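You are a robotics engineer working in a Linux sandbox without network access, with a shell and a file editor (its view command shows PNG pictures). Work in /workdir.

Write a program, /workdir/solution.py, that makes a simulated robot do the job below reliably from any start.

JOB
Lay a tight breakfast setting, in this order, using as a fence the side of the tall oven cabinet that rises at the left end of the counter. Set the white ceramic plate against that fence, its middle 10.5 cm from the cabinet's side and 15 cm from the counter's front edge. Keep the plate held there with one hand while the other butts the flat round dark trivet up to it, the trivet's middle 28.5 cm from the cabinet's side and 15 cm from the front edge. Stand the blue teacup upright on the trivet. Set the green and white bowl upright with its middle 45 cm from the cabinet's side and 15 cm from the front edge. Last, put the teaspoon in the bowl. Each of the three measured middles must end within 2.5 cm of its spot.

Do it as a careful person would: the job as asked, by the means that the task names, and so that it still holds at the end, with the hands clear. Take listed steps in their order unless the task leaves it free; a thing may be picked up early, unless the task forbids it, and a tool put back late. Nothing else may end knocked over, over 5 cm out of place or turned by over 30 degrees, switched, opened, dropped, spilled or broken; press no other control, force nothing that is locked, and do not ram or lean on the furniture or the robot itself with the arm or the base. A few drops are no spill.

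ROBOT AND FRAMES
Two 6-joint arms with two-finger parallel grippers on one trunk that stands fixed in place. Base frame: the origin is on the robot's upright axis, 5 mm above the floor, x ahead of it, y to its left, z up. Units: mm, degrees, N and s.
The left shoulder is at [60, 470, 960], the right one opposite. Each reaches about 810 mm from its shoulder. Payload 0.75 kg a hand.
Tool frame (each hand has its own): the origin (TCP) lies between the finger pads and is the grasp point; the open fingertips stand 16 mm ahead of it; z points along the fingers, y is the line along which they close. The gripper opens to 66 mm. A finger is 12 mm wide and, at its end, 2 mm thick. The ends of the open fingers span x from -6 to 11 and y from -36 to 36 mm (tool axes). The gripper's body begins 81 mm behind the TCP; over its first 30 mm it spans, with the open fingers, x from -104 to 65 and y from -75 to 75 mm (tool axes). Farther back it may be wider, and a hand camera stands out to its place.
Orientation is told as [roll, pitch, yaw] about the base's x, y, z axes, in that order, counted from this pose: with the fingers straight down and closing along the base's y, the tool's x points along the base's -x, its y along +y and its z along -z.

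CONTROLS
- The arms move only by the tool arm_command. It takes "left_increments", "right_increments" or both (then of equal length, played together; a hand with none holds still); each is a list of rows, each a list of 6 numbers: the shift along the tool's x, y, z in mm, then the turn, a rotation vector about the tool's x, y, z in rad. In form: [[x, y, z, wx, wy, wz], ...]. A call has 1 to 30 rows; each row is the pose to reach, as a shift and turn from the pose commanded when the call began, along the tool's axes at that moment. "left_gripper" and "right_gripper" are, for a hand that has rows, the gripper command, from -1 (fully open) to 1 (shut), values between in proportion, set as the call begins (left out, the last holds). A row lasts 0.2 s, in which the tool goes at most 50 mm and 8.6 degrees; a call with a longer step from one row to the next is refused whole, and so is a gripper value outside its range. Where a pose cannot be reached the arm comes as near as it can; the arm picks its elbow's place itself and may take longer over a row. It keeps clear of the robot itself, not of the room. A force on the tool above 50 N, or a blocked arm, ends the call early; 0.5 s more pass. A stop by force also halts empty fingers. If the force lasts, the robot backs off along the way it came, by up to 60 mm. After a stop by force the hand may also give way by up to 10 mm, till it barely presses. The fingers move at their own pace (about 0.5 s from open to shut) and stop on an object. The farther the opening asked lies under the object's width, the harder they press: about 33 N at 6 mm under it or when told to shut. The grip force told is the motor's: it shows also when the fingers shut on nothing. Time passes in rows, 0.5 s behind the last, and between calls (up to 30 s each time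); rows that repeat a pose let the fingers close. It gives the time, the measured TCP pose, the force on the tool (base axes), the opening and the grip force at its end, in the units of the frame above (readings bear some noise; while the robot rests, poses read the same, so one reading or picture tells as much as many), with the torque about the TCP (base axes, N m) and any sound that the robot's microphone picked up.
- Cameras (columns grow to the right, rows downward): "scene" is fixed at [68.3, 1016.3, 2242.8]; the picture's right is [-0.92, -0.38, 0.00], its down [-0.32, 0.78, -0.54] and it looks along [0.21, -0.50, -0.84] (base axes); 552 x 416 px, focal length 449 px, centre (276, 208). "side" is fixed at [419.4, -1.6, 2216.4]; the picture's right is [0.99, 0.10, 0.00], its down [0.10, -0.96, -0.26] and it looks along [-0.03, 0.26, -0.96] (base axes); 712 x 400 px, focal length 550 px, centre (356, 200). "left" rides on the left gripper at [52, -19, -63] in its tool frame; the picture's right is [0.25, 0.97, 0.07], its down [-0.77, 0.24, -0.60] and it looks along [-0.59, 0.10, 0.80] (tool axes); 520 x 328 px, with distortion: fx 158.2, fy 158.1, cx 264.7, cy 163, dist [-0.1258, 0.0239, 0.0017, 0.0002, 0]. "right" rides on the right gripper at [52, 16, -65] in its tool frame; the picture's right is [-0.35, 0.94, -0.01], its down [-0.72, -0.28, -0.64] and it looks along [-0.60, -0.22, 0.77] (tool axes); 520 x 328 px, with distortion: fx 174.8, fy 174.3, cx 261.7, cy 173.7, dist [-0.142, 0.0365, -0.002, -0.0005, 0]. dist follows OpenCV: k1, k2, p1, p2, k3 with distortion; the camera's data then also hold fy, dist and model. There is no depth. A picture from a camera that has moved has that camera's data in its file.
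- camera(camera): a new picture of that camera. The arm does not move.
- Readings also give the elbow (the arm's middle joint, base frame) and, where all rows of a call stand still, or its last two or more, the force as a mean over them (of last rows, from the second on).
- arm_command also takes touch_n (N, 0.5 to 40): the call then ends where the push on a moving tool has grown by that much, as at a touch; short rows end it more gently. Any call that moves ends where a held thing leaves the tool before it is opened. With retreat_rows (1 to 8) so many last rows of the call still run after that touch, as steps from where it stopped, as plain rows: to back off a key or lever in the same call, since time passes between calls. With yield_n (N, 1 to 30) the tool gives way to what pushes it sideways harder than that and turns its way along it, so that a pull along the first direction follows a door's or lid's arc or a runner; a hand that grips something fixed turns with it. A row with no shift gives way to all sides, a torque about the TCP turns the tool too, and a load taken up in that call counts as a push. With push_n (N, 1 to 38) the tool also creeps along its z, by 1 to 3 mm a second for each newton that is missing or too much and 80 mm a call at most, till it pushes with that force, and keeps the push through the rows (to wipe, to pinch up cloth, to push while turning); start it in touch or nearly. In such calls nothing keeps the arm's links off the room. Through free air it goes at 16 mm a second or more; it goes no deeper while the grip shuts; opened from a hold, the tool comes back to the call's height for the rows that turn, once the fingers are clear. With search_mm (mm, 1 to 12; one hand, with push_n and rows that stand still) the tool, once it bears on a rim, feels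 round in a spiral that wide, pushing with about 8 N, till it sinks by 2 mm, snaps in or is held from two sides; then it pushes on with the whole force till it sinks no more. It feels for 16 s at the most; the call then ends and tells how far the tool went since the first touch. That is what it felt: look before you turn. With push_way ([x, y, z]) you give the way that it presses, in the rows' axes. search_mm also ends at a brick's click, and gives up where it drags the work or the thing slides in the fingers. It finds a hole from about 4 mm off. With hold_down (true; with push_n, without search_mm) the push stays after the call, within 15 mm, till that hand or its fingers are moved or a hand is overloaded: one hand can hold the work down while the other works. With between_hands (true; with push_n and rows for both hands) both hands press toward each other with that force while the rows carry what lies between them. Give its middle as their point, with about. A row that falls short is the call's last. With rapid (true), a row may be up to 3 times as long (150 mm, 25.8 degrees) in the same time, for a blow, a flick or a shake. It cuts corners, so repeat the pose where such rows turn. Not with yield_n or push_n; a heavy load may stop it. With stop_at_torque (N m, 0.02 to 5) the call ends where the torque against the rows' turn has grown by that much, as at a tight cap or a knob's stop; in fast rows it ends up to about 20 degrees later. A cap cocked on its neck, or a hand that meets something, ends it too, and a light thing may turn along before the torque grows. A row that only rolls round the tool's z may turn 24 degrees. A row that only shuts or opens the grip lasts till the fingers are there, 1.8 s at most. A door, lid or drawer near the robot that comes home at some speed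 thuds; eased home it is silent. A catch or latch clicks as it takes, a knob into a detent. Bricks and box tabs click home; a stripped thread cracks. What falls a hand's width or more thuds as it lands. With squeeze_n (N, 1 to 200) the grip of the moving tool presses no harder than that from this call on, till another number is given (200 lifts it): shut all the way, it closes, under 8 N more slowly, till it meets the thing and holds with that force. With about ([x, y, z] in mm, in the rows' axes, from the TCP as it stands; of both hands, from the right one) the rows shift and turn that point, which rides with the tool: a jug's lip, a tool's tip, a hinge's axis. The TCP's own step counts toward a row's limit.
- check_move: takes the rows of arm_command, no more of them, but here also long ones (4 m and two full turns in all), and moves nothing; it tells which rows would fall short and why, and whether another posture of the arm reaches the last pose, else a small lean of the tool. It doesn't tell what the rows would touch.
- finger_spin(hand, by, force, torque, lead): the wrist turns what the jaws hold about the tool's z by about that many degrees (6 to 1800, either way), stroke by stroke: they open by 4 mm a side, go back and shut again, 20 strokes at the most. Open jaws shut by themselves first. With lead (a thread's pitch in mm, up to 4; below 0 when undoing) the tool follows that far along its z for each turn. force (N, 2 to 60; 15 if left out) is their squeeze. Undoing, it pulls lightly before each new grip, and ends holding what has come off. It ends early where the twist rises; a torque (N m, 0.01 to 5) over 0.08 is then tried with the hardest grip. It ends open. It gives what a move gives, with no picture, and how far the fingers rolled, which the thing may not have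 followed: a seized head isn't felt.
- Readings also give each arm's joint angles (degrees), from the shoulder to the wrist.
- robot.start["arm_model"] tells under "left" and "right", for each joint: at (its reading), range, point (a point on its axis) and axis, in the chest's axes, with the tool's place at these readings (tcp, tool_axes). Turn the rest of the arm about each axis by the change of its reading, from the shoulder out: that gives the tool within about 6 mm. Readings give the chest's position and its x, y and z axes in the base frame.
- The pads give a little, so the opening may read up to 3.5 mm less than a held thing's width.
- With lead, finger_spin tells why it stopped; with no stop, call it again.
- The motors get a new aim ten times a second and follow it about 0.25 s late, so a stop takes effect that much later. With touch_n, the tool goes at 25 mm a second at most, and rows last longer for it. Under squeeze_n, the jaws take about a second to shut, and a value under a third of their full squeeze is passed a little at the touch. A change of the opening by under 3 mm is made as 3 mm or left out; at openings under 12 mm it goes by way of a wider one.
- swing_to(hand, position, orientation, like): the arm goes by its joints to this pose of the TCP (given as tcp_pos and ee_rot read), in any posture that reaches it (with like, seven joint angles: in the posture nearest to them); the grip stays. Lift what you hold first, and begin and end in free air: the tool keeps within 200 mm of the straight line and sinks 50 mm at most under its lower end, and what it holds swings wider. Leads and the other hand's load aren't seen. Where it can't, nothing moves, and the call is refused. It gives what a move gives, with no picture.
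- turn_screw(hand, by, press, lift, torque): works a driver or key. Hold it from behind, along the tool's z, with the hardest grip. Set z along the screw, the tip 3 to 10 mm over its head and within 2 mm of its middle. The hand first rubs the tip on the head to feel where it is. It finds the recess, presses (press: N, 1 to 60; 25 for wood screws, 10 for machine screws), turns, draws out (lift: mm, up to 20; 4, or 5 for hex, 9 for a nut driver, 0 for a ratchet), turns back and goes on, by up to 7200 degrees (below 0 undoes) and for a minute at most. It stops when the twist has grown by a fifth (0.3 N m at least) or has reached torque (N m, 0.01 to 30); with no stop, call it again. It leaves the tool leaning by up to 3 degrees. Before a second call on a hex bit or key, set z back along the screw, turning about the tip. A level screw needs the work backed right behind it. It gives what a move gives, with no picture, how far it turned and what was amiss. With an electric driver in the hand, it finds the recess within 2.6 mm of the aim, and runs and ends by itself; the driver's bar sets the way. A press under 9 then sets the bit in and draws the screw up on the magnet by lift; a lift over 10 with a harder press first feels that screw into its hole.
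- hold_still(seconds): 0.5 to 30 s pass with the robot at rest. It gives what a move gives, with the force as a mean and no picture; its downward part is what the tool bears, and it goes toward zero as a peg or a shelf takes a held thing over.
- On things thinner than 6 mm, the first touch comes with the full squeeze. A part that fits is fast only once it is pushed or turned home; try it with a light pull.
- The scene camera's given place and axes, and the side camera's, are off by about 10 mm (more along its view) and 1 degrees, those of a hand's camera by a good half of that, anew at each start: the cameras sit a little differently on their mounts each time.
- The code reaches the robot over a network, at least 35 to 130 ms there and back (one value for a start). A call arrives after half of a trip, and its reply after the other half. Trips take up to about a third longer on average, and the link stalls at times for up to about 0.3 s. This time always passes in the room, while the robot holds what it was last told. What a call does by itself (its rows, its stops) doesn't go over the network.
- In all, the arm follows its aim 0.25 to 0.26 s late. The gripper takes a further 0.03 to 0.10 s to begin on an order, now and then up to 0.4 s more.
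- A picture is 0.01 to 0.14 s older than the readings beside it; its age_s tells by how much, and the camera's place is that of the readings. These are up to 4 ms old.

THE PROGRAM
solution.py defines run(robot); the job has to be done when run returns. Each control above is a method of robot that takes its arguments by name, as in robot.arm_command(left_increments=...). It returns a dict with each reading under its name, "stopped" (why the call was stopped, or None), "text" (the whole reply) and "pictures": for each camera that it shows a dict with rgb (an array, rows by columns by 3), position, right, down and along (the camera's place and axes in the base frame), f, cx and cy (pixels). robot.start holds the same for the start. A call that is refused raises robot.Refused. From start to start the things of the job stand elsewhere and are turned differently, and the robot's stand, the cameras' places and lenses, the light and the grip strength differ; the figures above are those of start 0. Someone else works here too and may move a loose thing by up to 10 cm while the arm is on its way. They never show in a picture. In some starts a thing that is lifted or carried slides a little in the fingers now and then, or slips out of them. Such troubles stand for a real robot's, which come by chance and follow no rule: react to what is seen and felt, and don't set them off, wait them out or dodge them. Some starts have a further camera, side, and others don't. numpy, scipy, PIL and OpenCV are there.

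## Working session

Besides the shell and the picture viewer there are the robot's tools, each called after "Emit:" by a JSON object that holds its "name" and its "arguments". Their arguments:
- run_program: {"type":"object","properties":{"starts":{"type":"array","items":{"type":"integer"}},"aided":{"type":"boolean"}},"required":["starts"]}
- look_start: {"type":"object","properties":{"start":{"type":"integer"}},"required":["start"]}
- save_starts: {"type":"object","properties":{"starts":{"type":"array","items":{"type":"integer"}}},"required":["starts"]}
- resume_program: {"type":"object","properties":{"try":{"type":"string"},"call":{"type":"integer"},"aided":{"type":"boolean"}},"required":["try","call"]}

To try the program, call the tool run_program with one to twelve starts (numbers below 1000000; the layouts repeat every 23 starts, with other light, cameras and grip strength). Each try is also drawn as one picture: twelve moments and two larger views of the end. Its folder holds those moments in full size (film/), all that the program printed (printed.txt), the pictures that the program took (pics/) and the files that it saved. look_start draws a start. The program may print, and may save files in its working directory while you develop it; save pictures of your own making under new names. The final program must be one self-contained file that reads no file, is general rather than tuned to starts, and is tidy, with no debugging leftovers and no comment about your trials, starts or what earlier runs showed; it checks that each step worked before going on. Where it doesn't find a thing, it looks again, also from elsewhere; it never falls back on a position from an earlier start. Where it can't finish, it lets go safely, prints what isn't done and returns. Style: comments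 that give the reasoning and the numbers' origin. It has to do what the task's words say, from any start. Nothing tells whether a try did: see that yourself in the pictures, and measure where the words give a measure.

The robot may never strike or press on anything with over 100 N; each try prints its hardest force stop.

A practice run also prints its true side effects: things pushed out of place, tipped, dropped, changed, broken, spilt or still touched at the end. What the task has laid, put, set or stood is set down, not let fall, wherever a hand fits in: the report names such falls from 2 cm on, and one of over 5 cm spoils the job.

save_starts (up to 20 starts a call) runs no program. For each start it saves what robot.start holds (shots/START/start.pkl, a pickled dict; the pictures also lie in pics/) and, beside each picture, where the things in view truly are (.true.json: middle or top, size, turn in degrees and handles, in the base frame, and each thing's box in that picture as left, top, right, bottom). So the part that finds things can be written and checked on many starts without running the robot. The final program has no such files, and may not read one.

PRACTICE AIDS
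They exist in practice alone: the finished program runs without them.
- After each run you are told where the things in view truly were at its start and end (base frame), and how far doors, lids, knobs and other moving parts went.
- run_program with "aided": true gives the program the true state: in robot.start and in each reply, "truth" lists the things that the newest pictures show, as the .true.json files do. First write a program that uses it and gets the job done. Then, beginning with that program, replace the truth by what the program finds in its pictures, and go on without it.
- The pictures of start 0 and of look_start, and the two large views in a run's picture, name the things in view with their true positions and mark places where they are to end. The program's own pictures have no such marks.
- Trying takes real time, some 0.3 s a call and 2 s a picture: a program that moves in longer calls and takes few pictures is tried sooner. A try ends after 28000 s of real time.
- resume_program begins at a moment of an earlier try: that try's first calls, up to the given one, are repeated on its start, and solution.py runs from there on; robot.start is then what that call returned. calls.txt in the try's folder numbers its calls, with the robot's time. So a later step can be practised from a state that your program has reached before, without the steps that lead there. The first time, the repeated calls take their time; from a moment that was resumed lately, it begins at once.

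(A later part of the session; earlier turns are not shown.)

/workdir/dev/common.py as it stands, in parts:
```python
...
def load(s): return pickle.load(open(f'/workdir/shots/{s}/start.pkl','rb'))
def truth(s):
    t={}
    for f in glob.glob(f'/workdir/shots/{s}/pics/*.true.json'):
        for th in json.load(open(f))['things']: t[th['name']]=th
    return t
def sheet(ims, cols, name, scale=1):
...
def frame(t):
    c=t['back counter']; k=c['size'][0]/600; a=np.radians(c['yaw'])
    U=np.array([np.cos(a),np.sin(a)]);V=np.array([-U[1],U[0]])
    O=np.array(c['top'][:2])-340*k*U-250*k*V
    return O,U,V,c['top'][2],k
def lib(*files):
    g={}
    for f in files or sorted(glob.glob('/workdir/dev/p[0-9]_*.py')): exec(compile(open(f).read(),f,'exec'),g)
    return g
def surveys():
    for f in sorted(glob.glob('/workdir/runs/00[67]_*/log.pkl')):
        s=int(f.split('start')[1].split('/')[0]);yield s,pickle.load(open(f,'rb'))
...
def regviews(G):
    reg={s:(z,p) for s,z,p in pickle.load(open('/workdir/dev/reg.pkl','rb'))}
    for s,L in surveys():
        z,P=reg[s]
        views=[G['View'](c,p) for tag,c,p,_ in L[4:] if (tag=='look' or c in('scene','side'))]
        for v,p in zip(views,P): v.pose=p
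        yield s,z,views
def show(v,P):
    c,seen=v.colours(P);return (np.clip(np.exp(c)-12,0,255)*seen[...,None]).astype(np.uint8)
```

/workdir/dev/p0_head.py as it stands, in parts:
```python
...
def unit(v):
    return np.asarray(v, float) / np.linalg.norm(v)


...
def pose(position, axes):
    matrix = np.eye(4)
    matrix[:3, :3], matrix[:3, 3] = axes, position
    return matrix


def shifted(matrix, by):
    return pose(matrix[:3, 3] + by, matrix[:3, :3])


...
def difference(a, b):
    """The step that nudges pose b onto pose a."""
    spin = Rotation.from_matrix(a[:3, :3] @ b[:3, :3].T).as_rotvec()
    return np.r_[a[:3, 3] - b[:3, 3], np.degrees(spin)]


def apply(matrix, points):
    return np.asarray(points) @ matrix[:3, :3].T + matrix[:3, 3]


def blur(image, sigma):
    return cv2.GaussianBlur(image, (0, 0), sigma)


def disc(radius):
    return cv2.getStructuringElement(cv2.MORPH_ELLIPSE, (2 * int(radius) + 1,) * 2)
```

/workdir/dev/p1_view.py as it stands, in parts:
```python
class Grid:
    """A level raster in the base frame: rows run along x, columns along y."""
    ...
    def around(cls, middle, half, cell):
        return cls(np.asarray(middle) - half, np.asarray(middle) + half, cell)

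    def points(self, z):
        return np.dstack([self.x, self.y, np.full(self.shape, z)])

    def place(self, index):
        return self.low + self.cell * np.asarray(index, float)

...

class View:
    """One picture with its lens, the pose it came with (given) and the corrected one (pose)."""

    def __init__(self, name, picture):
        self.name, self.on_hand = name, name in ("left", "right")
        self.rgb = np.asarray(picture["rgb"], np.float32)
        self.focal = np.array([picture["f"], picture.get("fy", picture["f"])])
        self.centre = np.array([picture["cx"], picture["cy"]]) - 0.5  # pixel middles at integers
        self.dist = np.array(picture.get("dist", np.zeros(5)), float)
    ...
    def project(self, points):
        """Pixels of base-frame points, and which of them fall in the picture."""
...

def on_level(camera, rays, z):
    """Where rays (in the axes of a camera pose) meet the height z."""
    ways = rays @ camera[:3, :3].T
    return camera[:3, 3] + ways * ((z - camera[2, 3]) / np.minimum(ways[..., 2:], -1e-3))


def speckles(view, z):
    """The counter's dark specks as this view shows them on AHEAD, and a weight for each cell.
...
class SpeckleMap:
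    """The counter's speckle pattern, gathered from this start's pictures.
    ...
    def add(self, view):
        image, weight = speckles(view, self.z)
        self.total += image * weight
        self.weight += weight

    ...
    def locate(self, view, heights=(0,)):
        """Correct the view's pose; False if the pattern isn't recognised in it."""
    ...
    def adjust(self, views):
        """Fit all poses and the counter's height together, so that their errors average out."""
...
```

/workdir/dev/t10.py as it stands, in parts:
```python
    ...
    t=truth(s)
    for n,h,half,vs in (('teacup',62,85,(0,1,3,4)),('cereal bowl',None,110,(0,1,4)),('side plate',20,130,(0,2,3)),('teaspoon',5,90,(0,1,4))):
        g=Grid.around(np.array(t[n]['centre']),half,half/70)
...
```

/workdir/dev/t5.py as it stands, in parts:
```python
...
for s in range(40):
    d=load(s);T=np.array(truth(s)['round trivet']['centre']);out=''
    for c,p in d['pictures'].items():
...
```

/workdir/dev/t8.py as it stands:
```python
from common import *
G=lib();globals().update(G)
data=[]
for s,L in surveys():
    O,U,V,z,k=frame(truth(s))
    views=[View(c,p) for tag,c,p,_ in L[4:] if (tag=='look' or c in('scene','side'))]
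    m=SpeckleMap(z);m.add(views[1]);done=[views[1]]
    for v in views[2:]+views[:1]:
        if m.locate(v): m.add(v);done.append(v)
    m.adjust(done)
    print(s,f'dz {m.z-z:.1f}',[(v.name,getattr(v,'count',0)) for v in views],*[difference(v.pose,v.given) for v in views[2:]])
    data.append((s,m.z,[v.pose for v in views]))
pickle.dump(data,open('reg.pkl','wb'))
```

View /workdir/start0/pics/000_side.png

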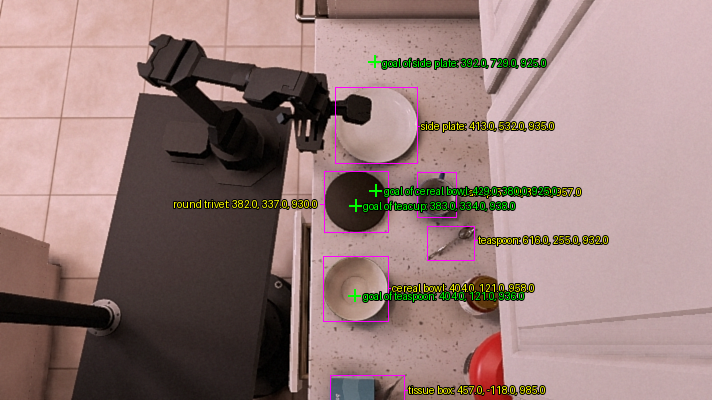

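```bash
cd /workdir/dev; python3 t8.py
cat > t11.py <<'E'
from common import *
import time
G=lib();globals().update(G)
def edges(view,grid,z):
    colours,seen=view.colours(grid.points(z))
    colours=blur(colours,0.9)
    slope=cv2.Sobel(colours,-1,0,1)/8+1j*cv2.Sobel(colours,-1,1,0)/8
    field=(slope*slope).mean(2)
    seen=cv2.erode(seen.astype(np.float32),disc(3))
    return field/(np.abs(field)+0.012**2)*seen,colours,seen
def ringk(r):
    n=int(r+4);a=np.arange(-n,n+1);c=a[:,None]+1j*a[None]
    w=np.exp(-.5*((np.abs(c)-r)/0.8)**2);w/=w.sum()
    return w,(c/np.maximum(np.abs(c),1))**2
def cor(im,k): return cv2.filter2D(np.ascontiguousarray(im,np.float32),-1,k.astype(np.float32),borderType=cv2.BORDER_CONSTANT)
def ring(view,grid,z,r):
    f,c,seen=edges(view,grid,z);w,e=ringk(r/grid.cell)
    return cor(f.real,w*e.real)+cor(f.imag,w*e.imag),cor(seen,w)
for s,z,views in regviews(G):
    t=truth(s);O,U,V,zt,k=frame(t);out=[];A=[];B=[]
    g=Grid(O+[-80,-1000],O+[560,80],2.)
    for n,opts in(('round trivet',[(75,9)]),('side plate',[(99,19)]),('teacup',[(42,61)]),('cereal bowl',[(r-1,.91*r-1) for r in range(67,82,2)])):
        best=None;M=None
        for r,h in opts:
            S=[ring(v,g,z+h,r) for v in views];m=sum(a for a,b in S)/(sum(b for a,b in S)+.5)
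            i=np.unravel_index(m.argmax(),m.shape)
            if best is None or m[i]>best[0]: best=(m[i],i,r,[a[i] for a,b in S])
            M=m if M is None else np.maximum(M,m)
        c=np.array(t[n]['centre'][:2]);far=np.hypot(g.x-c[0],g.y-c[1])>45
        p=g.place(best[1]);A.append(p);B.append(c)
        out.append(f"{n[-5:]} {best[0]:.2f}/{M[far].max():.2f} {p-c}"+(f" r{best[2]}/{t[n]['size'][0]/2}" if len(opts)>1 else ''))
    A=np.array(A)@[1,1j];B=np.array(B)@[1,1j];A=A[[0,1,3]];B=B[[0,1,3]];A-=A.mean();B-=B.mean();q=(A*B.conj()).sum()/(abs(B)**2).sum()
    print(s,*out,f'scale {abs(q):.3f}',sep=' | ')
E
python3 t11.py
```

```text
0 dz 1.0 [('scene', 146), ('side', 0), ('left', 279), ('left', 215), ('left', 167)] [-4.  -0.   3.2  4.6  0.   0.3] [-0.5 -1.7  0.3  3.8 -2.5  0.3] [ 0.5 -5.1 -1.4  1.8 -4.   0.6]
19 dz 4.6 [('scene', 139), ('side', 0), ('left', 221), ('right', 217), ('right', 132)] [-6.   1.4  8.3  2.5  1.2 -0.2] [ 1.4  4.6 -4.8 -1.6 -3.2  2. ] [ 0.4 -0.3 -8.8 -1.9 -2.1  2.7]
33 dz -5.6 [('scene', 247), ('side', 0), ('left', 263), ('right', 191), ('right', 212)] [-5.6  3.9  4.2 -1.8  2.7  1.2] [ 2.4 -1.3 -1.2  1.2  1.1 -2. ] [ 4.7 -1.7 -2.4  0.9  0.1 -2.4]
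11 dz -0.9 [('scene', 178), ('side', 0), ('left', 162), ('left', 127), ('right', 97)] [-1.5 -0.7  1.1 -2.6  1.6 -1. ] [ 0.1  2.6  3.3 -1.9  1.6 -1.4] [ 3.4 -3.2 -2.3  0.5  0.1 -0.7]
13 dz 2.5 [('scene', 174), ('side', 0), ('left', 217), ('left', 158), ('right', 115)] [-2.4 -3.  -6.   2.2 -3.4 -1.7] [-3.4 -4.9 -3.5  2.2 -4.3 -1.5] [ 5.   3.9  7.7  1.7 -0.1 -1.1]
14 dz -5.5 [('scene', 204), ('side', 0), ('left', 194), ('left', 162), ('left', 131)] [-1.5  1.  -0.3 -1.3 -1.2  3. ] [-2.3 -1.7  0.7 -2.1 -0.4  2.9] [-3.8 -3.7  1.8 -2.3  0.5  2.7]
16 dz -4.0 [('scene', 194), ('side', 0), ('left', 194), ('left', 189), ('left', 176)] [-1.   0.1 -0.3 -0.3  0.1  3.7] [-1.1 -0.6 -0.2 -0.4  0.2  3.7] [-0.8 -1.4  1.2 -0.5  0.3  3.7]
18 dz 1.2 [('scene', 182), ('side', 0), ('left', 235), ('left', 175), ('right', 115)] [-1.9  0.7 -3.1 -3.2  1.3  0.2] [ 1.5 -0.7 -0.2 -2.6  1.5  0.1] [ 1.2 -8.2  1.2 -0.2  1.5  2.9]
2 dz -1.2 [('scene', 203), ('side', 0), ('left', 191), ('right', 191), ('right', 154)] [-2.6  1.1  2.   1.6  2.4 -2.5] [ 0.4 -2.3  1.5  1.7  0.8 -0.4] [ 0.5 -1.3 -2.7  1.2  0.1 -0.7]
35 dz -2.9 [('scene', 263), ('side', 0), ('left', 265), ('right', 226), ('right', 162)] [  5.6   6.2 -13.1   1.6  -0.6  -2.3] [-3.7 -5.4  6.3 -1.5  0.4 -1.9] [-2.7 -5.2  8.  -1.1  1.2 -1.8]
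4 dz 1.7 [('scene', 218), ('side', 0), ('left', 229), ('right', 193), ('right', 121)] [ 2.1  0.3  1.1 -0.3  1.3 -1.7] [-3.  -2.1 -2.2 -2.5 -0.3  2.1] [-2.8 -4.3  2.5 -1.4  1.2  2.3]
5 dz -17.0 [('scene', 165), ('side', 0), ('left', 186), ('left', 189), ('left', 214)] [-5.  -0.4  1.3  0.9  0.5  1.4] [-4.1 -0.1 -0.   0.9 -0.3  1.4] [-3.9 -0.3 -1.3  0.3 -1.   1.5]
6 dz 7.8 [('scene', 197), ('side', 0), ('left', 249), ('left', 227), ('right', 203)] [-3.8  1.2 -7.7 -0.1  0.1 -6.3] [-2.3  4.6 -8.6  0.1  0.1 -6.4] [-0.6 -6.2 14.   3.2  3.3  1.7]
7 dz 6.4 [('scene', 301), ('side', 0), ('left', 265), ('left', 203), ('right', 181)] [ 0.3  0.4 -2.5  2.8 -1.2 -1. ] [ 0.1 -2.3 -3.   2.5 -1.5 -0.5] [-4.2  4.2  4.1 -1.6 -3.5  4.7]
8 dz 1.9 [('scene', 197), ('side', 0), ('left', 166), ('left', 246), ('right', 83)] [ 1.  -4.2 -3.8  0.1 -0.3  2.7] [ 0.6 -5.  -3.8 -1.3  1.1  2.5] [-1.9 10.4  3.3  0.4 -2.9  0. ]
0 | rivet 0.85/0.42 [5.6 0.7] | plate 0.55/0.36 [4.6 3.7] | eacup 0.41/0.32 [ 4.6 -5.3] |  bowl 0.67/0.28 [7.6 4.7] r70/72.0 | scale 0.997
19 | rivet 0.76/0.28 [-6.9 -3.4] | plate 0.70/0.36 [-3.9 -5.4] | eacup 0.40/0.32 [ 9.1 -5.4] |  bowl 0.70/0.32 [-2.9 -7.4] r76/77.0 | scale 1.004
33 | rivet 0.83/0.44 [-3. -1.] | plate 0.65/0.32 [-3.  4.] | eacup 0.42/0.38 [-2. -7.] |  bowl 0.62/0.36 [-1.  0.] r68/69.0 | scale 1.010
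11 | rivet 0.83/0.37 [ 0.1 -0.4] | plate 0.57/0.34 [1.1 1.6] | eacup 0.38/0.32 [10.1  9.6] |  bowl 0.69/0.31 [1.1 2.6] r78/79.0 | scale 0.998
13 | rivet 0.76/0.33 [-0.2  3. ] | plate 0.70/0.35 [-2.2  6. ] | eacup 0.44/0.33 [-14.2   4. ] |  bowl 0.67/0.27 [-2.2  6. ] r78/79.0 | scale 1.000
14 | rivet 0.85/0.41 [ 8.4 -0. ] | plate 0.63/0.30 [9.4 5. ] | eacup 0.45/0.37 [  6.4 -10. ] |  bowl 0.69/0.31 [6.4 1. ] r72/72.0 | scale 1.011
16 | rivet 0.81/0.41 [1.8 1.6] | plate 0.42/0.33 [4.8 3.6] | eacup 0.38/0.30 [ 5.8 -9.4] |  bowl 0.53/0.26 [2.8 0.6] r76/75.5 | scale 1.008
18 | rivet 0.80/0.32 [-5.7 -3.4] | plate 0.57/0.34 [-4.7 -1.4] | eacup 0.50/0.36 [-1.7 12.6] |  bowl 0.76/0.31 [-4.7 -1.4] r78/79.5 | scale 1.000
2 | rivet 0.83/0.44 [-2.9 -6.4] | plate 0.65/0.32 [-1.9 -2.4] | eacup 0.48/0.37 [-10.9   3.6] |  bowl 0.68/0.38 [ 0.1 -3.4] r72/74.0 | scale 1.001
35 | rivet 0.78/0.35 [ 0.9 -2.7] | plate 0.55/0.31 [ 1.9 -1.7] | eacup 0.45/0.32 [-7.1 -9.7] |  bowl 0.71/0.29 [ 1.9 -5.7] r70/71.0 | scale 1.009
4 | rivet 0.83/0.38 [-3.2 -5. ] | plate 0.63/0.36 [-0.2 -1. ] | eacup 0.39/0.35 [ 2.8 10. ] |  bowl 0.68/0.36 [-3.2 -5. ] r70/70.5 | scale 1.011
5 | rivet 0.84/0.38 [14.7  4.2] | plate 0.60/0.31 [15.7  3.2] | eacup 0.29/0.29 [-114.3 -561.8] |  bowl 0.59/0.32 [14.7  0.2] r76/78.0 | scale 1.007
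6 | rivet 0.66/0.35 [-6.1 -4.7] | plate 0.60/0.33 [-6.1 -3.7] | eacup 0.47/0.31 [-17.1  -1.7] |  bowl 0.59/0.32 [-1.1  0.3] r68/71.0 | scale 0.987
7 | rivet 0.84/0.43 [-5.  2.] | plate 0.56/0.38 [-2. -2.] | eacup 0.50/0.33 [ 2. 10.] |  bowl 0.71/0.33 [-5. -1.] r74/76.0 | scale 0.999
8 | rivet 0.84/0.35 [ 0.3 -4.1] | plate 0.66/0.37 [ 3.3 -2.1] | eacup 0.53/0.34 [10.3  1.9] |  bowl 0.74/0.32 [0.3 1.9] r76/78.0 | scale 0.992
```

```bash
cd /workdir/dev; cat > t12.py <<'E'
exec(open('t11.py').read().split('for s,z,views')[0])
np.set_printoptions(precision=2)
for n,rs,hs in(('teacup',range(36,47,1),range(52,72,2)),('side plate',range(94,104,1),range(12,28,2))):
    M=[]
    for s,z,views in regviews(G):
        t=truth(s);g=Grid.around(np.array(t[n]['centre']),rs[-1]+40,2.)
        M.append([[ (lambda S:(sum(a for a,b in S)/(sum(b for a,b in S)+.5)).max())([ring(v,g,z+h,r) for v in views]) for r in rs] for h in hs])
    print(n,list(rs));M=np.array(M)
    for h,row in zip(hs,M.mean(0)): print(h,row)
    print([(rs[j],hs[i]) for i,j in (np.unravel_index(m.argmax(),m.shape) for m in M)])
ims=[]
for s,z,views in regviews(G):
    t=truth(s);g=Grid.around(np.array(t['teacup']['centre']),90,1.2)
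    if s in(0,19,33,11,5,16,6,4): ims+=[show(v,g.points(z+60))[::-1,::-1] for v in views]
sheet(ims,10,'v/a.png')
E
python3 t12.py
```

```text
teacup [36, 37, 38, 39, 40, 41, 42, 43, 44, 45, 46]
52 [0.25 0.25 0.26 0.27 0.27 0.28 0.28 0.27 0.27 0.27 0.26]
54 [0.27 0.27 0.27 0.29 0.3  0.3  0.31 0.3  0.3  0.28 0.28]
56 [0.28 0.28 0.29 0.3  0.32 0.34 0.35 0.34 0.33 0.32 0.3 ]
58 [0.29 0.3  0.3  0.32 0.34 0.37 0.39 0.39 0.37 0.35 0.32]
60 [0.3  0.31 0.32 0.34 0.37 0.4  0.42 0.42 0.4  0.37 0.33]
62 [0.31 0.31 0.32 0.35 0.39 0.42 0.44 0.43 0.41 0.38 0.33]
64 [0.3  0.31 0.33 0.36 0.39 0.42 0.43 0.42 0.4  0.36 0.31]
66 [0.3  0.32 0.34 0.36 0.38 0.39 0.39 0.38 0.36 0.33 0.29]
68 [0.3  0.32 0.33 0.35 0.36 0.35 0.35 0.34 0.32 0.3  0.27]
70 [0.29 0.31 0.32 0.33 0.33 0.32 0.31 0.31 0.29 0.28 0.26]
[(43, 64), (43, 60), (42, 62), (42, 62), (42, 62), (42, 62), (44, 64), (42, 60), (42, 62), (42, 64), (42, 62), (44, 62), (42, 60), (42, 62), (41, 62)]
side plate [94, 95, 96, 97, 98, 99, 100, 101, 102, 103]
12 [0.43 0.43 0.44 0.45 0.46 0.47 0.48 0.49 0.5  0.5 ]
14 [0.43 0.44 0.45 0.47 0.49 0.51 0.52 0.52 0.51 0.51]
16 [0.43 0.44 0.47 0.5  0.53 0.55 0.56 0.55 0.53 0.52]
18 [0.43 0.46 0.49 0.53 0.57 0.59 0.6  0.57 0.55 0.53]
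20 [0.44 0.48 0.51 0.56 0.59 0.61 0.6  0.57 0.54 0.52]
22 [0.45 0.48 0.53 0.56 0.59 0.6  0.58 0.55 0.52 0.51]
24 [0.45 0.48 0.51 0.54 0.56 0.56 0.53 0.51 0.5  0.49]
26 [0.43 0.46 0.48 0.5  0.51 0.5  0.49 0.48 0.48 0.47]
[(100, 22), (99, 20), (98, 20), (99, 18), (99, 20), (98, 20), (102, 20), (99, 20), (99, 20), (99, 20), (100, 20), (101, 20), (98, 20), (98, 22), (99, 20)]
```

View /workdir/dev/v/a.png

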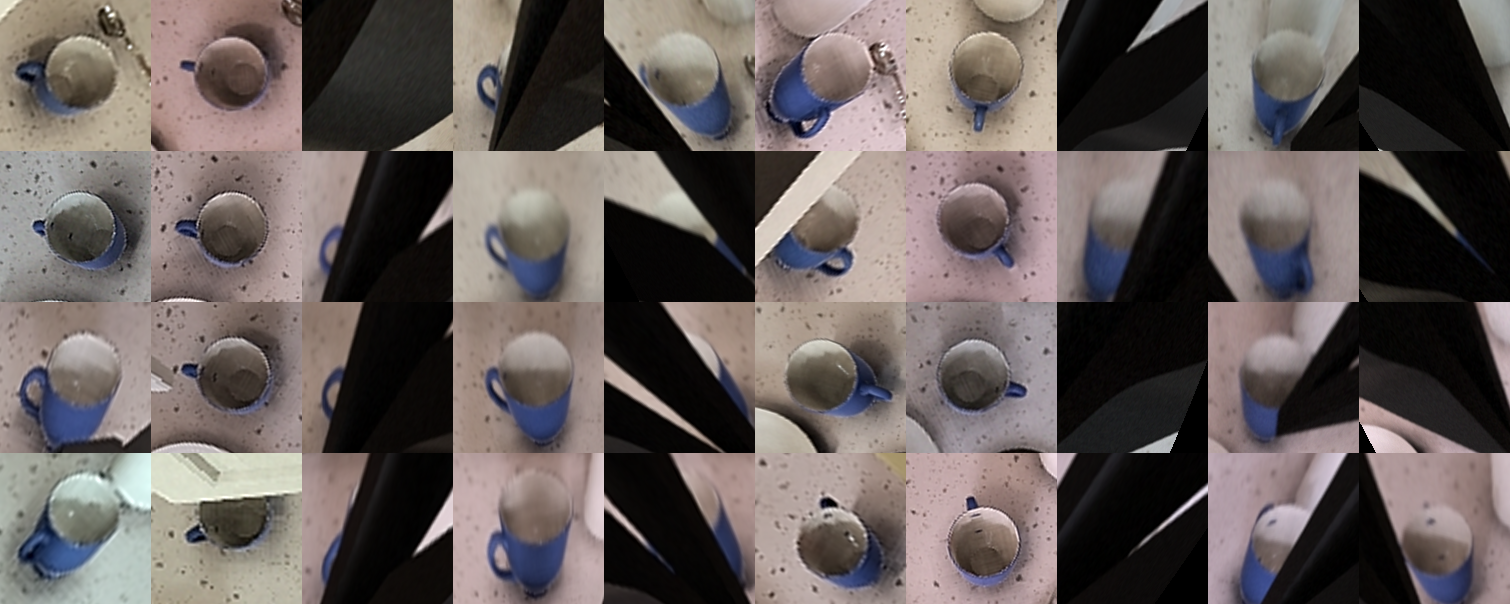

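```bash
cd /workdir/dev; cat > t13.py <<'E'
from common import *
G=lib();globals().update(G)
ims=[];full=[]
for s,L in surveys():
  for tag,c,p,r in L[-3:][::2]:
    v=View(c,p);T=pose(r[c+'_tcp_pos'],Rotation.from_euler('xyz',r[c+'_ee_rot'],degrees=True).as_matrix()@FINGERS_DOWN)
    # rectify on the plane of the finger's camera-side face
    zz,yy=np.meshgrid(np.arange(-30,36,.5),np.arange(-60,60,.5),indexing='ij')
    im=show(v,apply(T,np.dstack([np.full(zz.shape,8.),yy,zz]))).copy()
    for y in(-33,33): cv2.circle(im,(int((y+60)*2),92),2,(255,0,0),-1)
    ims.append(im)
    if len(full)<3 and s in(0,19,33): full.append(cv2.resize(p['rgb'],(480,264)))
sheet(ims,6,'v/a.png');a=cv2.imread('v/a.png');cv2.imwrite('v/a.png',np.vstack([a,np.hstack(full)[:,:,::-1]]))
E
python3 t13.py
```

```text
(no output)
```

View /workdir/dev/v/a.png

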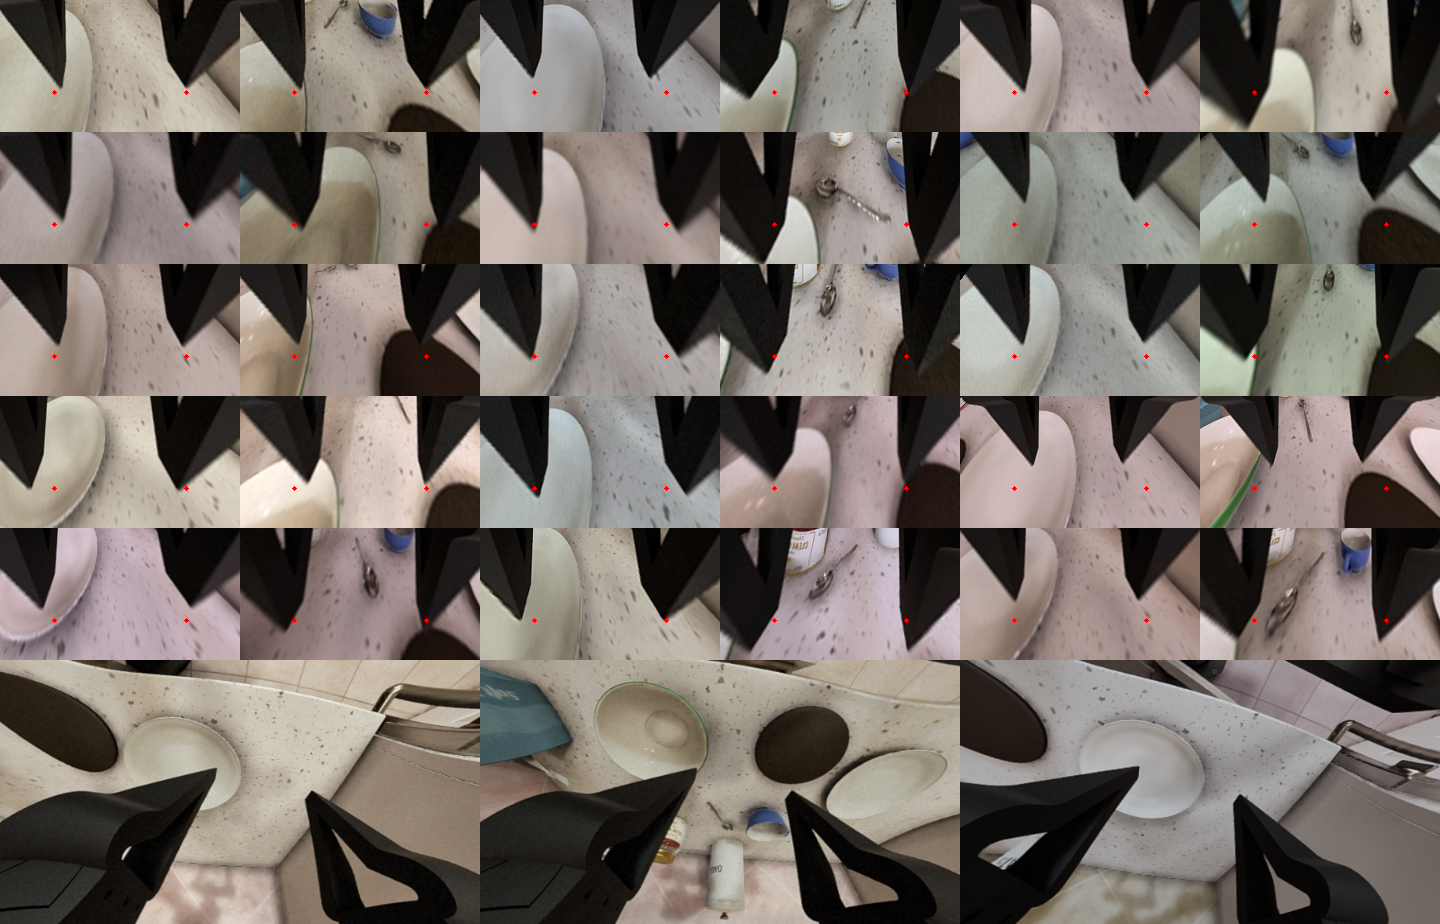

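```bash
cd /workdir/dev; cat > t14.py <<'E'
from common import *
G=lib();globals().update(G)
def tips(views,tool):
    # views of one hand with open fingers; tool = read tool pose of the last
    v=views[-1];light=np.max([w.rgb.max(2)/np.percentile(w.rgb.max(2),80) for w in views],0)
    z,y=np.meshgrid(np.arange(-25,60,.25),np.arange(-65,65,.25),indexing='ij')
    P=apply(tool,np.dstack([np.full(z.shape,6.),y,z]));pix,seen=v.project(P)
    dark=cv2.remap(light.astype(np.float32),pix.astype(np.float32),None,cv2.INTER_LINEAR,borderValue=1)<0.55
    lab,n=ndimage.label(dark);ids=sorted(set(lab[0])-{0},key=lambda i:-(lab[0]==i).sum())[:2]
    out=[]
    for i in ids:
        m=lab==i;m&=z>z[m].max()-1;out.append([6,y[m].mean(),z[m].max()])
    return np.array(sorted(out,key=lambda p:p[1])),dark
E=[];ims=[]
for s,L in surveys():
  for h in('left','right'):
    l=[(p,r) for tag,c,p,r in L if c==h];r=l[-1][1];views=[View(h,p) for p,_ in l]
    T=pose(r[h+'_tcp_pos'],Rotation.from_euler('xyz',r[h+'_ee_rot'],degrees=True).as_matrix()@FINGERS_DOWN)
    t,dark=tips(views,T);ims.append(dark[::3,::3].astype(np.uint8)*255)
    M=np.linalg.inv(T)@views[-1].given;rays=np.array([unit(p-M[:3,3]) for p in t])
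    f=least_squares(lambda d:np.cross(np.array([[6,-33,16],[6,33,16]])-M[:3,3]-d,rays).ravel(),np.zeros(3))
    print(s,h,len(l),t[:,1:].ravel(),f.x,f.x@M[:3,:3],np.abs(f.fun).max().round(2),[x[h+'_opening'] for _,x in l]);E.append(np.r_[f.x,f.x@M[:3,:3]])
print(np.mean(E,0),np.std(E,0))
sheet(ims,8,'v/a.png')
E
python3 t14.py
cat > t15.py <<'E'
exec(open('t11.py').read().split('for s,z,views')[0])
ims=[]
for s,z,views in regviews(G):
    if s not in (0,19,33,11,5,6): continue
    t=truth(s);O,U,V,zt,k=frame(t)
    i0,j0=((O+[-80,-1000]-AHEAD.low)/2).astype(int);sl=np.s_[i0:i0+320,j0:j0+560]
    for vs in (views,views[:1]+views[2:]):
        sp=[speckles(v,z) for v in vs];best=np.zeros(AHEAD.shape)
        for (a,wa),(b,wb) in itertools.combinations(sp,2):
            best=np.maximum(best,blur(a*b,6)/np.sqrt((blur(a*a,6)+.003)*(blur(b*b,6)+.003)))
        im=np.dstack([(np.clip(best,0,1)*255).astype(np.uint8)]*3);im[best>.5,1]=255
        for n,th in t.items():
            if 'size' in th and 'centre' in th: cv2.circle(im,tuple(int(x) for x in ((np.array(th['centre'][:2])-AHEAD.low)/2)[::-1]),int(min(th['size'][:2])/4),(255,0,0),2)
        ims.append(im[sl][::-1,::-1])
    f=sum(edges(v,AHEAD,z)[0] for v in views)
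    ims.append(np.clip(np.abs(f)*70,0,255).astype(np.uint8)[sl][::-1,::-1])
sheet(ims,3,'v/b.png',.8)
E
python3 t15.py
```

```text
0 left 5 [-30.7  17.8  35.4  17.2] [-0.1 -2.3 -1.3] [-2.4  0.3 -1.2] 0.12 [66.0, 66.0, 66.0, 66.0, 66.0]
0 right 2 [-41.2  30.5  36.7  29.8] [-7.  -0.5  0.2] [2.  5.  4.5] 0.14 [66.0, 66.0]
19 left 3 [-35.2  11.5  26.5  11.8] [ 3.2  4.  -0.9] [ 4.7 -0.8 -1.9] 0.07 [66.1, 66.1, 66.1]
19 right 4 [-49.1  23.2  36.4  21.2] [-8.9  1.7 13.5] [ 4.8 -2.9 15.3] 0.31 [66.1, 66.1, 66.1, 66.1]
33 left 3 [-29.3  18.8  36.3  16.8] [ 0.1 -3.9 -1.9] [-3.7  0.5 -2.1] 0.47 [65.9, 65.9, 65.9]
33 right 4 [-39.6  38.2  45.2  36.5] [-9.6 -5.4  1.1] [-2.8  8.   7.2] 0.26 [65.9, 65.9, 65.9, 65.9]
11 left 4 [-30.1  17.8  38.8  16.8] [-2.  -3.9  2.4] [-4.1 -0.5  2.8] 0.22 [65.9, 65.9, 65.9, 65.9]
11 right 3 [-31.4  21.8  48.2  59.8] [-9.2 -4.3 -0.5] [-1.5  8.3  5.6] 5.59 [65.9, 65.9, 65.9]
13 left 4 [-34.5  21.2  40.9  22.5] [-6.  -0.8  4.9] [-2.6  1.7  7.1] 0.26 [66.0, 66.0, 66.0, 66.0]
13 right 3 [-41.7  40.   43.4  41.2] [-9.8 -2.6 -1.7] [0.4 9.5 4. ] 0.18 [66.0, 66.0, 66.0]
14 left 5 [-28.7   7.5  28.9   6.5] [ 6.2 -2.4 -0.8] [-0.4 -5.1 -4.4] 0.3 [66.0, 66.0, 66.0, 66.0, 66.0]
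14 right 2 [-40.1  19.8  32.5  19.8] [-3.8  2.7  4. ] [ 3.3 -0.2  5.2] 0.0 [66.0, 66.0]
16 left 5 [-32.3  13.   32.7  13.5] [ 0.7 -0.3  1.5] [ 0.1 -1.4  0.9] 0.12 [66.0, 66.0, 66.0, 66.0, 66.0]
16 right 2 [-31.9  12.2  28.6  59.8] [ -1.5   7.4 -11.6] [  7.7   5.4 -10.2] 8.66 [66.0, 66.0]
18 left 4 [-36.2  21.8  42.4  19.5] [-6.6 -0.4  9.7] [-1.3 -0.7 11.6] 0.39 [65.9, 65.9, 65.9, 65.9]
18 right 3 [-39.4  28.8  40.9  29. ] [-7.6 -1.8  4.2] [-0.3  3.3  8.2] 0.04 [65.9, 65.9, 65.9]
2 left 3 [-30.   12.5  33.8  11.8] [ 1.5 -2.4  1.4] [-2.2 -2.4  0.1] 0.2 [65.9, 65.9, 65.9]
2 right 4 [-40.5  21.5  34.5  22.5] [-4.8  1.3  4.6] [2.8 0.6 6.1] 0.18 [65.9, 65.9, 65.9, 65.9]
35 left 3 [-47.   19.8  31.7  20.8] [-6.8  9.2  9.2] [ 6.9  2.  12.8] 0.18 [66.0, 66.0, 66.0]
35 right 4 [-28.2  16.   33.5  16.5] [ 3.4 -2.  -5.9] [-2.9  1.  -6.4] 0.13 [66.0, 66.0, 66.0, 66.0]
4 left 3 [-32.5  23.8  45.6  22.2] [-7.3 -4.2  6.5] [-6.2  1.2  8.6] 0.29 [65.9, 65.9, 65.9]
4 right 4 [-35.8  15.   33.   15.2] [-1.8  0.7  4.1] [ 1.1 -1.5  4.2] 0.06 [65.9, 65.9, 65.9, 65.9]
5 left 5 [-25.3   7.2  22.5   5.8] [ 15.   -1.1 -14.1] [  2.8  -3.1 -20.2] 0.54 [65.9, 65.9, 65.9, 65.9, 65.9]
5 right 2 [-36.   28.8  42.1  30.2] [-7.4 -4.1  1.4] [-2.   5.2  6.6] 0.27 [65.9, 65.9]
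6 left 4 [-41.6  14.5  38.7  13.2] [-6.3  3.8 15.7] [ 1.7 -3.9 16.8] 0.21 [66.0, 66.0, 66.0, 66.0]
6 right 3 [-40.   24.8  40.7  59.8] [-11.4   1.2   1. ] [3.1 9.  6.6] 5.37 [66.0, 66.0, 66.0]
7 left 4 [-42.3  20.8  34.9  20.5] [-5.9  5.8  7.9] [ 4.   1.9 10.6] 0.04 [66.1, 66.1, 66.1, 66.1]
7 right 3 [-48.6  35.8  35.   35. ] [-9.1  1.7  1.9] [4.3 5.5 6.4] 0.12 [66.1, 66.1, 66.1]
8 left 4 [-34.2  10.   31.    8.8] [0.6 1.3 5.7] [ 1.6 -3.5  4.5] 0.33 [66.0, 66.0, 66.0, 66.0]
8 right 3 [-44.9  29.2  30.8  30.5] [-5.6  4.6 -1.5] [6.3 3.8 0.9] 0.22 [66.0, 66.0, 66.0]
[-3.6  0.1  2.   0.8  1.5  3.7] [5.7 3.6 6.1 3.5 3.9 7.4]
```

View /workdir/dev/v/b.png

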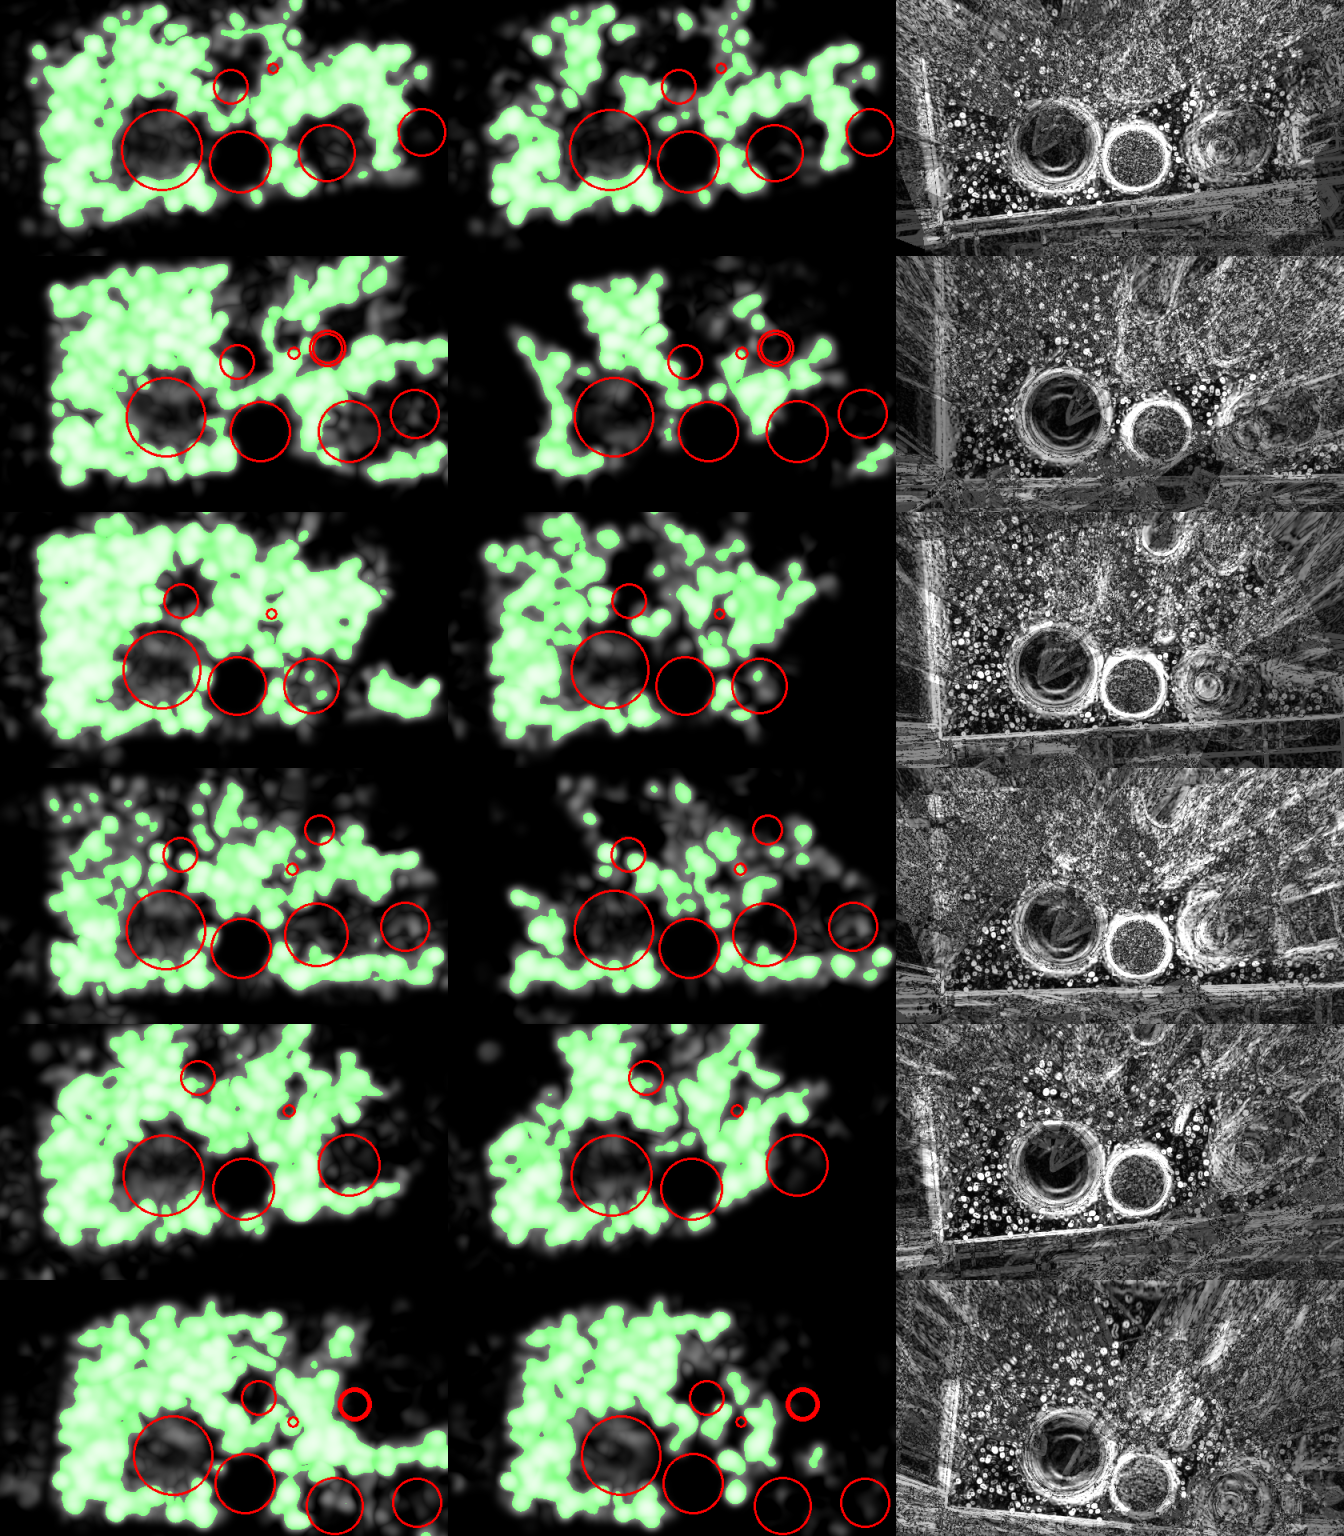

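```bash
cd /workdir/dev; python3 - <<'E'
s=open('p1_view.py').read()
s=s.replace('''def on_level(camera''','''def mount_error(views, tool):
    """How far (tool axes) a hand's camera sits from its given place; None if it can't be told.

    The views must show the open fingers; tool is the pose that was read with the last of them.
    What stays black in all views is finger, and the fingertips' true places are known.
    """
    light = np.max([view.rgb.max(2) / np.percentile(view.rgb.max(2), 80) for view in views], 0)
    z, y = np.meshgrid(np.arange(-25, 65, 0.25), np.arange(-70, 70, 0.25), indexing="ij")
    plane = np.dstack([np.full(z.shape, TIP_CORNERS[0, 0]), y, z])
    pixels = views[-1].project(apply(tool, plane))[0].astype(np.float32)
    labels, _ = ndimage.label(cv2.remap(light, pixels, None, cv2.INTER_LINEAR, borderValue=1) < 0.55)
    fingers = sorted(set(labels[0]) - {0}, key=lambda label: -np.sum(labels[0] == label))[:2]
    if len(fingers) < 2 or np.isin(labels[-1], fingers).any():
        return None
    tips = [plane[(labels == f) & (z > z[labels == f].max() - 1)].mean(0) for f in fingers]
    camera = apply(np.linalg.inv(tool), views[-1].given[:3, 3])
    rays = np.array([unit(tip - camera) for tip in sorted(tips, key=lambda tip: tip[1])])
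    fit = least_squares(lambda error: np.cross(TIP_CORNERS - camera - error, rays).ravel(), np.zeros(3))
    return fit.x if np.abs(fit.fun).max() < 0.8 and np.linalg.norm(fit.x) < 35 else None


def on_level(camera''')
s=s.replace('''class View:''','''# The corners of the open fingertips that a hand's camera sees farthest out (tool axes).
TIP_CORNERS = np.array([[6.0, -34.0, 16.0], [6.0, 34.0, 16.0]])


class View:''')
open('p1_view.py','w').write(s)
E
cat > t8.py <<'E'
from common import *
G=lib();globals().update(G)
data=[];D=[];E=[]
for s,L in surveys():
    O,U,V,z,k=frame(truth(s));err={}
    TT=lambda r,h:pose(r[h+'_tcp_pos'],Rotation.from_euler('xyz',r[h+'_ee_rot'],degrees=True).as_matrix()@FINGERS_DOWN)
    for h in('left','right'):
        l=[(p,r) for tag,c,p,r in L if c==h];err[h]=mount_error([View(h,p) for p,_ in l],TT(l[-1][1],h))
        if err[h] is not None:E.append(err[h])
    views=[]
    for tag,c,p,r in L[4:]:
        if tag=='look' or c in('scene','side'):
            v=View(c,p);views.append(v)
            if v.on_hand and err[c] is not None: v.pose=v.given=shifted(v.given,TT(r,c)[:3,:3]@err[c])
    m=SpeckleMap(z);m.add(views[1]);done=[views[1]]
    for v in views[2:]+views[:1]:
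        if m.locate(v): m.add(v);done.append(v)
    m.adjust(done);D.append(m.z-z)
    print(s,f'dz {m.z-z:.1f}',err['left'],err['right'],*[difference(v.pose@np.linalg.inv(v.given)@TT(l[3],v.name),TT(l[3],v.name)) for v,l in zip(views[2:],L[-3:])])
    data.append((s,m.z,[v.pose for v in views]))
print(np.mean(D),np.std(D),np.mean(E,0))
pickle.dump(data,open('reg.pkl','wb'))
E
python3 t8.py; python3 t11.py | awk '{print $1,$(NF)}' | xargs
```

```text
0 dz 4.4 [ 1.2 -3.  -3.2] [-5.8 -0.1 -1.7] [-3.8  5.8  4.8  4.6  0.   0.3] [ 2.4  3.5  3.8  3.8 -2.5  0.3] [ 5.  -1.4  2.9  1.8 -4.   0.6]
19 dz -1.5 [ 4.7  3.7 -2.8] [-8.   2.1 11.9] [ 0.6  4.  -0.4  2.5  1.2  0. ] [-2.8  2.7  0.8 -1.6 -3.2  2.2] [ 0.6 -0.3 -0.1 -1.9 -2.1  2.8]
33 dz -3.6 [ 1.4 -4.3 -3.8] [-8.6 -5.1 -0.9] [-4.1  3.2 -0.7 -1.8  2.7  1.2] [-3.1 -0.5 -1.6  1.3  1.1 -1.9] [-0.4 -0.7 -1.4  0.9  0.1 -2.3]
11 dz -0.6 [-0.7 -4.3  0.5] None [-3.4 -2.5 -0.1 -2.6  1.6 -1. ] [-1.9  1.3  1.1 -1.9  1.6 -1.4] [ 3.4 -5.3 -2.3  0.5  0.1 -0.7]
13 dz 2.7 [-4.7 -1.3  3. ] [-8.8 -2.4 -3.7] [ 2.  -2.7  1.   2.3 -3.4 -1.7] [-1.4 -4.3  2.3  2.2 -4.2 -1.5] [ 1.2  5.8  3.7  1.7 -0.1 -1.1]
14 dz -2.0 [ 7.7 -3.  -2.7] [-2.7  3.   2.2] [ 0.7  2.5  0.5 -1.3 -1.2  3. ] [-1.2 -0.5  0.4 -2.1 -0.4  2.9] [-3.3 -2.2  1.  -2.3  0.5  2.7]
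16 dz -3.4 [ 2.  -0.7 -0.4] None [-1.5  3.  -0.4 -0.3  0.1  3.7] [-1.8  2.3 -0.4 -0.4  0.2  3.7] [-1.7  1.5  0.9 -0.5  0.3  3.7]
18 dz -4.0 [-5.6 -0.9  7.9] [-6.5 -1.7  2.3] [-3.5 -2.3 -1.3 -3.2  1.3  0.1] [-2.  -0.6 -1.1 -2.6  1.5  0. ] [-1.9 -6.9 -2.  -0.2  1.5  2.8]
2 dz -2.0 [ 3.  -2.9 -0.4] [-3.7  1.7  2.7] [-0.8  3.7 -1.1  1.6  2.4 -2.4] [-3.3 -3.2  0.7  1.7  0.8 -0.3] [-2.  -1.8 -1.1  1.2  0.1 -0.7]
35 dz -0.6 [-5.7  9.   7.5] [ 5.  -1.7 -8.1] [-0.8 -1.2 -2.4  1.6 -0.6 -2.4] [-0.4 -6.7  0.3 -1.5  0.4 -2. ] [-1.  -5.8  1.1 -1.1  1.2 -1.9]
4 dz -0.5 [-6.2 -4.7  4.8] [-0.6  1.2  2.3] [-2.6  2.9  2.6 -0.3  1.3 -1.8] [-2.  -4.  -2.7 -2.5 -0.3  2.1] [-2.1 -5.5  2.  -1.4  1.2  2.2]
5 dz 0.3 [ 16.6  -1.3 -16. ] [-6.2 -3.9 -0.6] [-2.4  0.8 -0.4  0.9  0.6  1.3] [-1.4  3.  -0.8  0.9 -0.3  1.3] [-0.9  4.5 -1.4  0.3 -0.9  1.4]
6 dz -2.6 [-5.5  3.4 14.2] None [-4.7 -2.3 -2.5 -0.1  0.1 -6.4] [-3.1 -0.2 -3.4  0.1  0.1 -6.5] [-1.   0.3  1.7  3.2  3.3  1.7]
7 dz 1.1 [-4.8  5.5  6.1] [-8.1  2.3 -0.2] [ 1.8  1.6  1.3  2.8 -1.2 -1. ] [ 0.3 -1.2  0.5  2.5 -1.5 -0.5] [-2.5  6.6  2.3 -1.6 -3.5  4.7]
8 dz 0.6 [2.1 1.1 3.9] [-4.5  5.1 -3.6] [ 3.  -0.9 -0.6  0.1 -0.4  2.7] [ 1.  -0.  -1.7 -1.3  1.1  2.5] [-2.1  7.5  0.3  0.4 -2.9  0.1]
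-0.7861909643577519 2.283812881325184 [-2.  -0.1  0.8]
0 0.997 19 1.009 33 1.005 11 0.998 13 1.000 14 1.005 16 1.018 18 1.008 2 1.001 35 1.010 4 1.011 5 0.993 6 0.993 7 1.003 8 0.992
```

```bash
cd /workdir/dev; cat > t16.py <<'E'
from common import *
G=lib();globals().update(G)
for h in('left','right'):
    E=[]
    for s in range(40):
        r=load(s);T=pose(r[h+'_tcp_pos'],Rotation.from_euler('xyz',r[h+'_ee_rot'],degrees=True).as_matrix()@FINGERS_DOWN)
        v=View(h,r['pictures'][h]);e=mount_error([v],T)
        if e is not None: E.append(np.r_[e,e@T[:3,:3].T@v.given[:3,:3]])
    print(h,len(E),np.mean(E,0),np.median(E,0),np.std(E,0))
E
python3 t16.py
```

```text
left 10 [-5.4 -0.9  8.  -2.2 -0.4  9.4] [-4.5 -0.7  7.8 -1.6 -0.8  9. ] [ 6.8  4.3 10.6  5.1  3.9 11.7]
right 14 [-5.   1.7 -1.4  3.1  4.2  1.4] [-5.   2.5 -1.7  3.4  3.8  2.1] [4.6 3.3 2.2 3.5 3.6 3.5]
```

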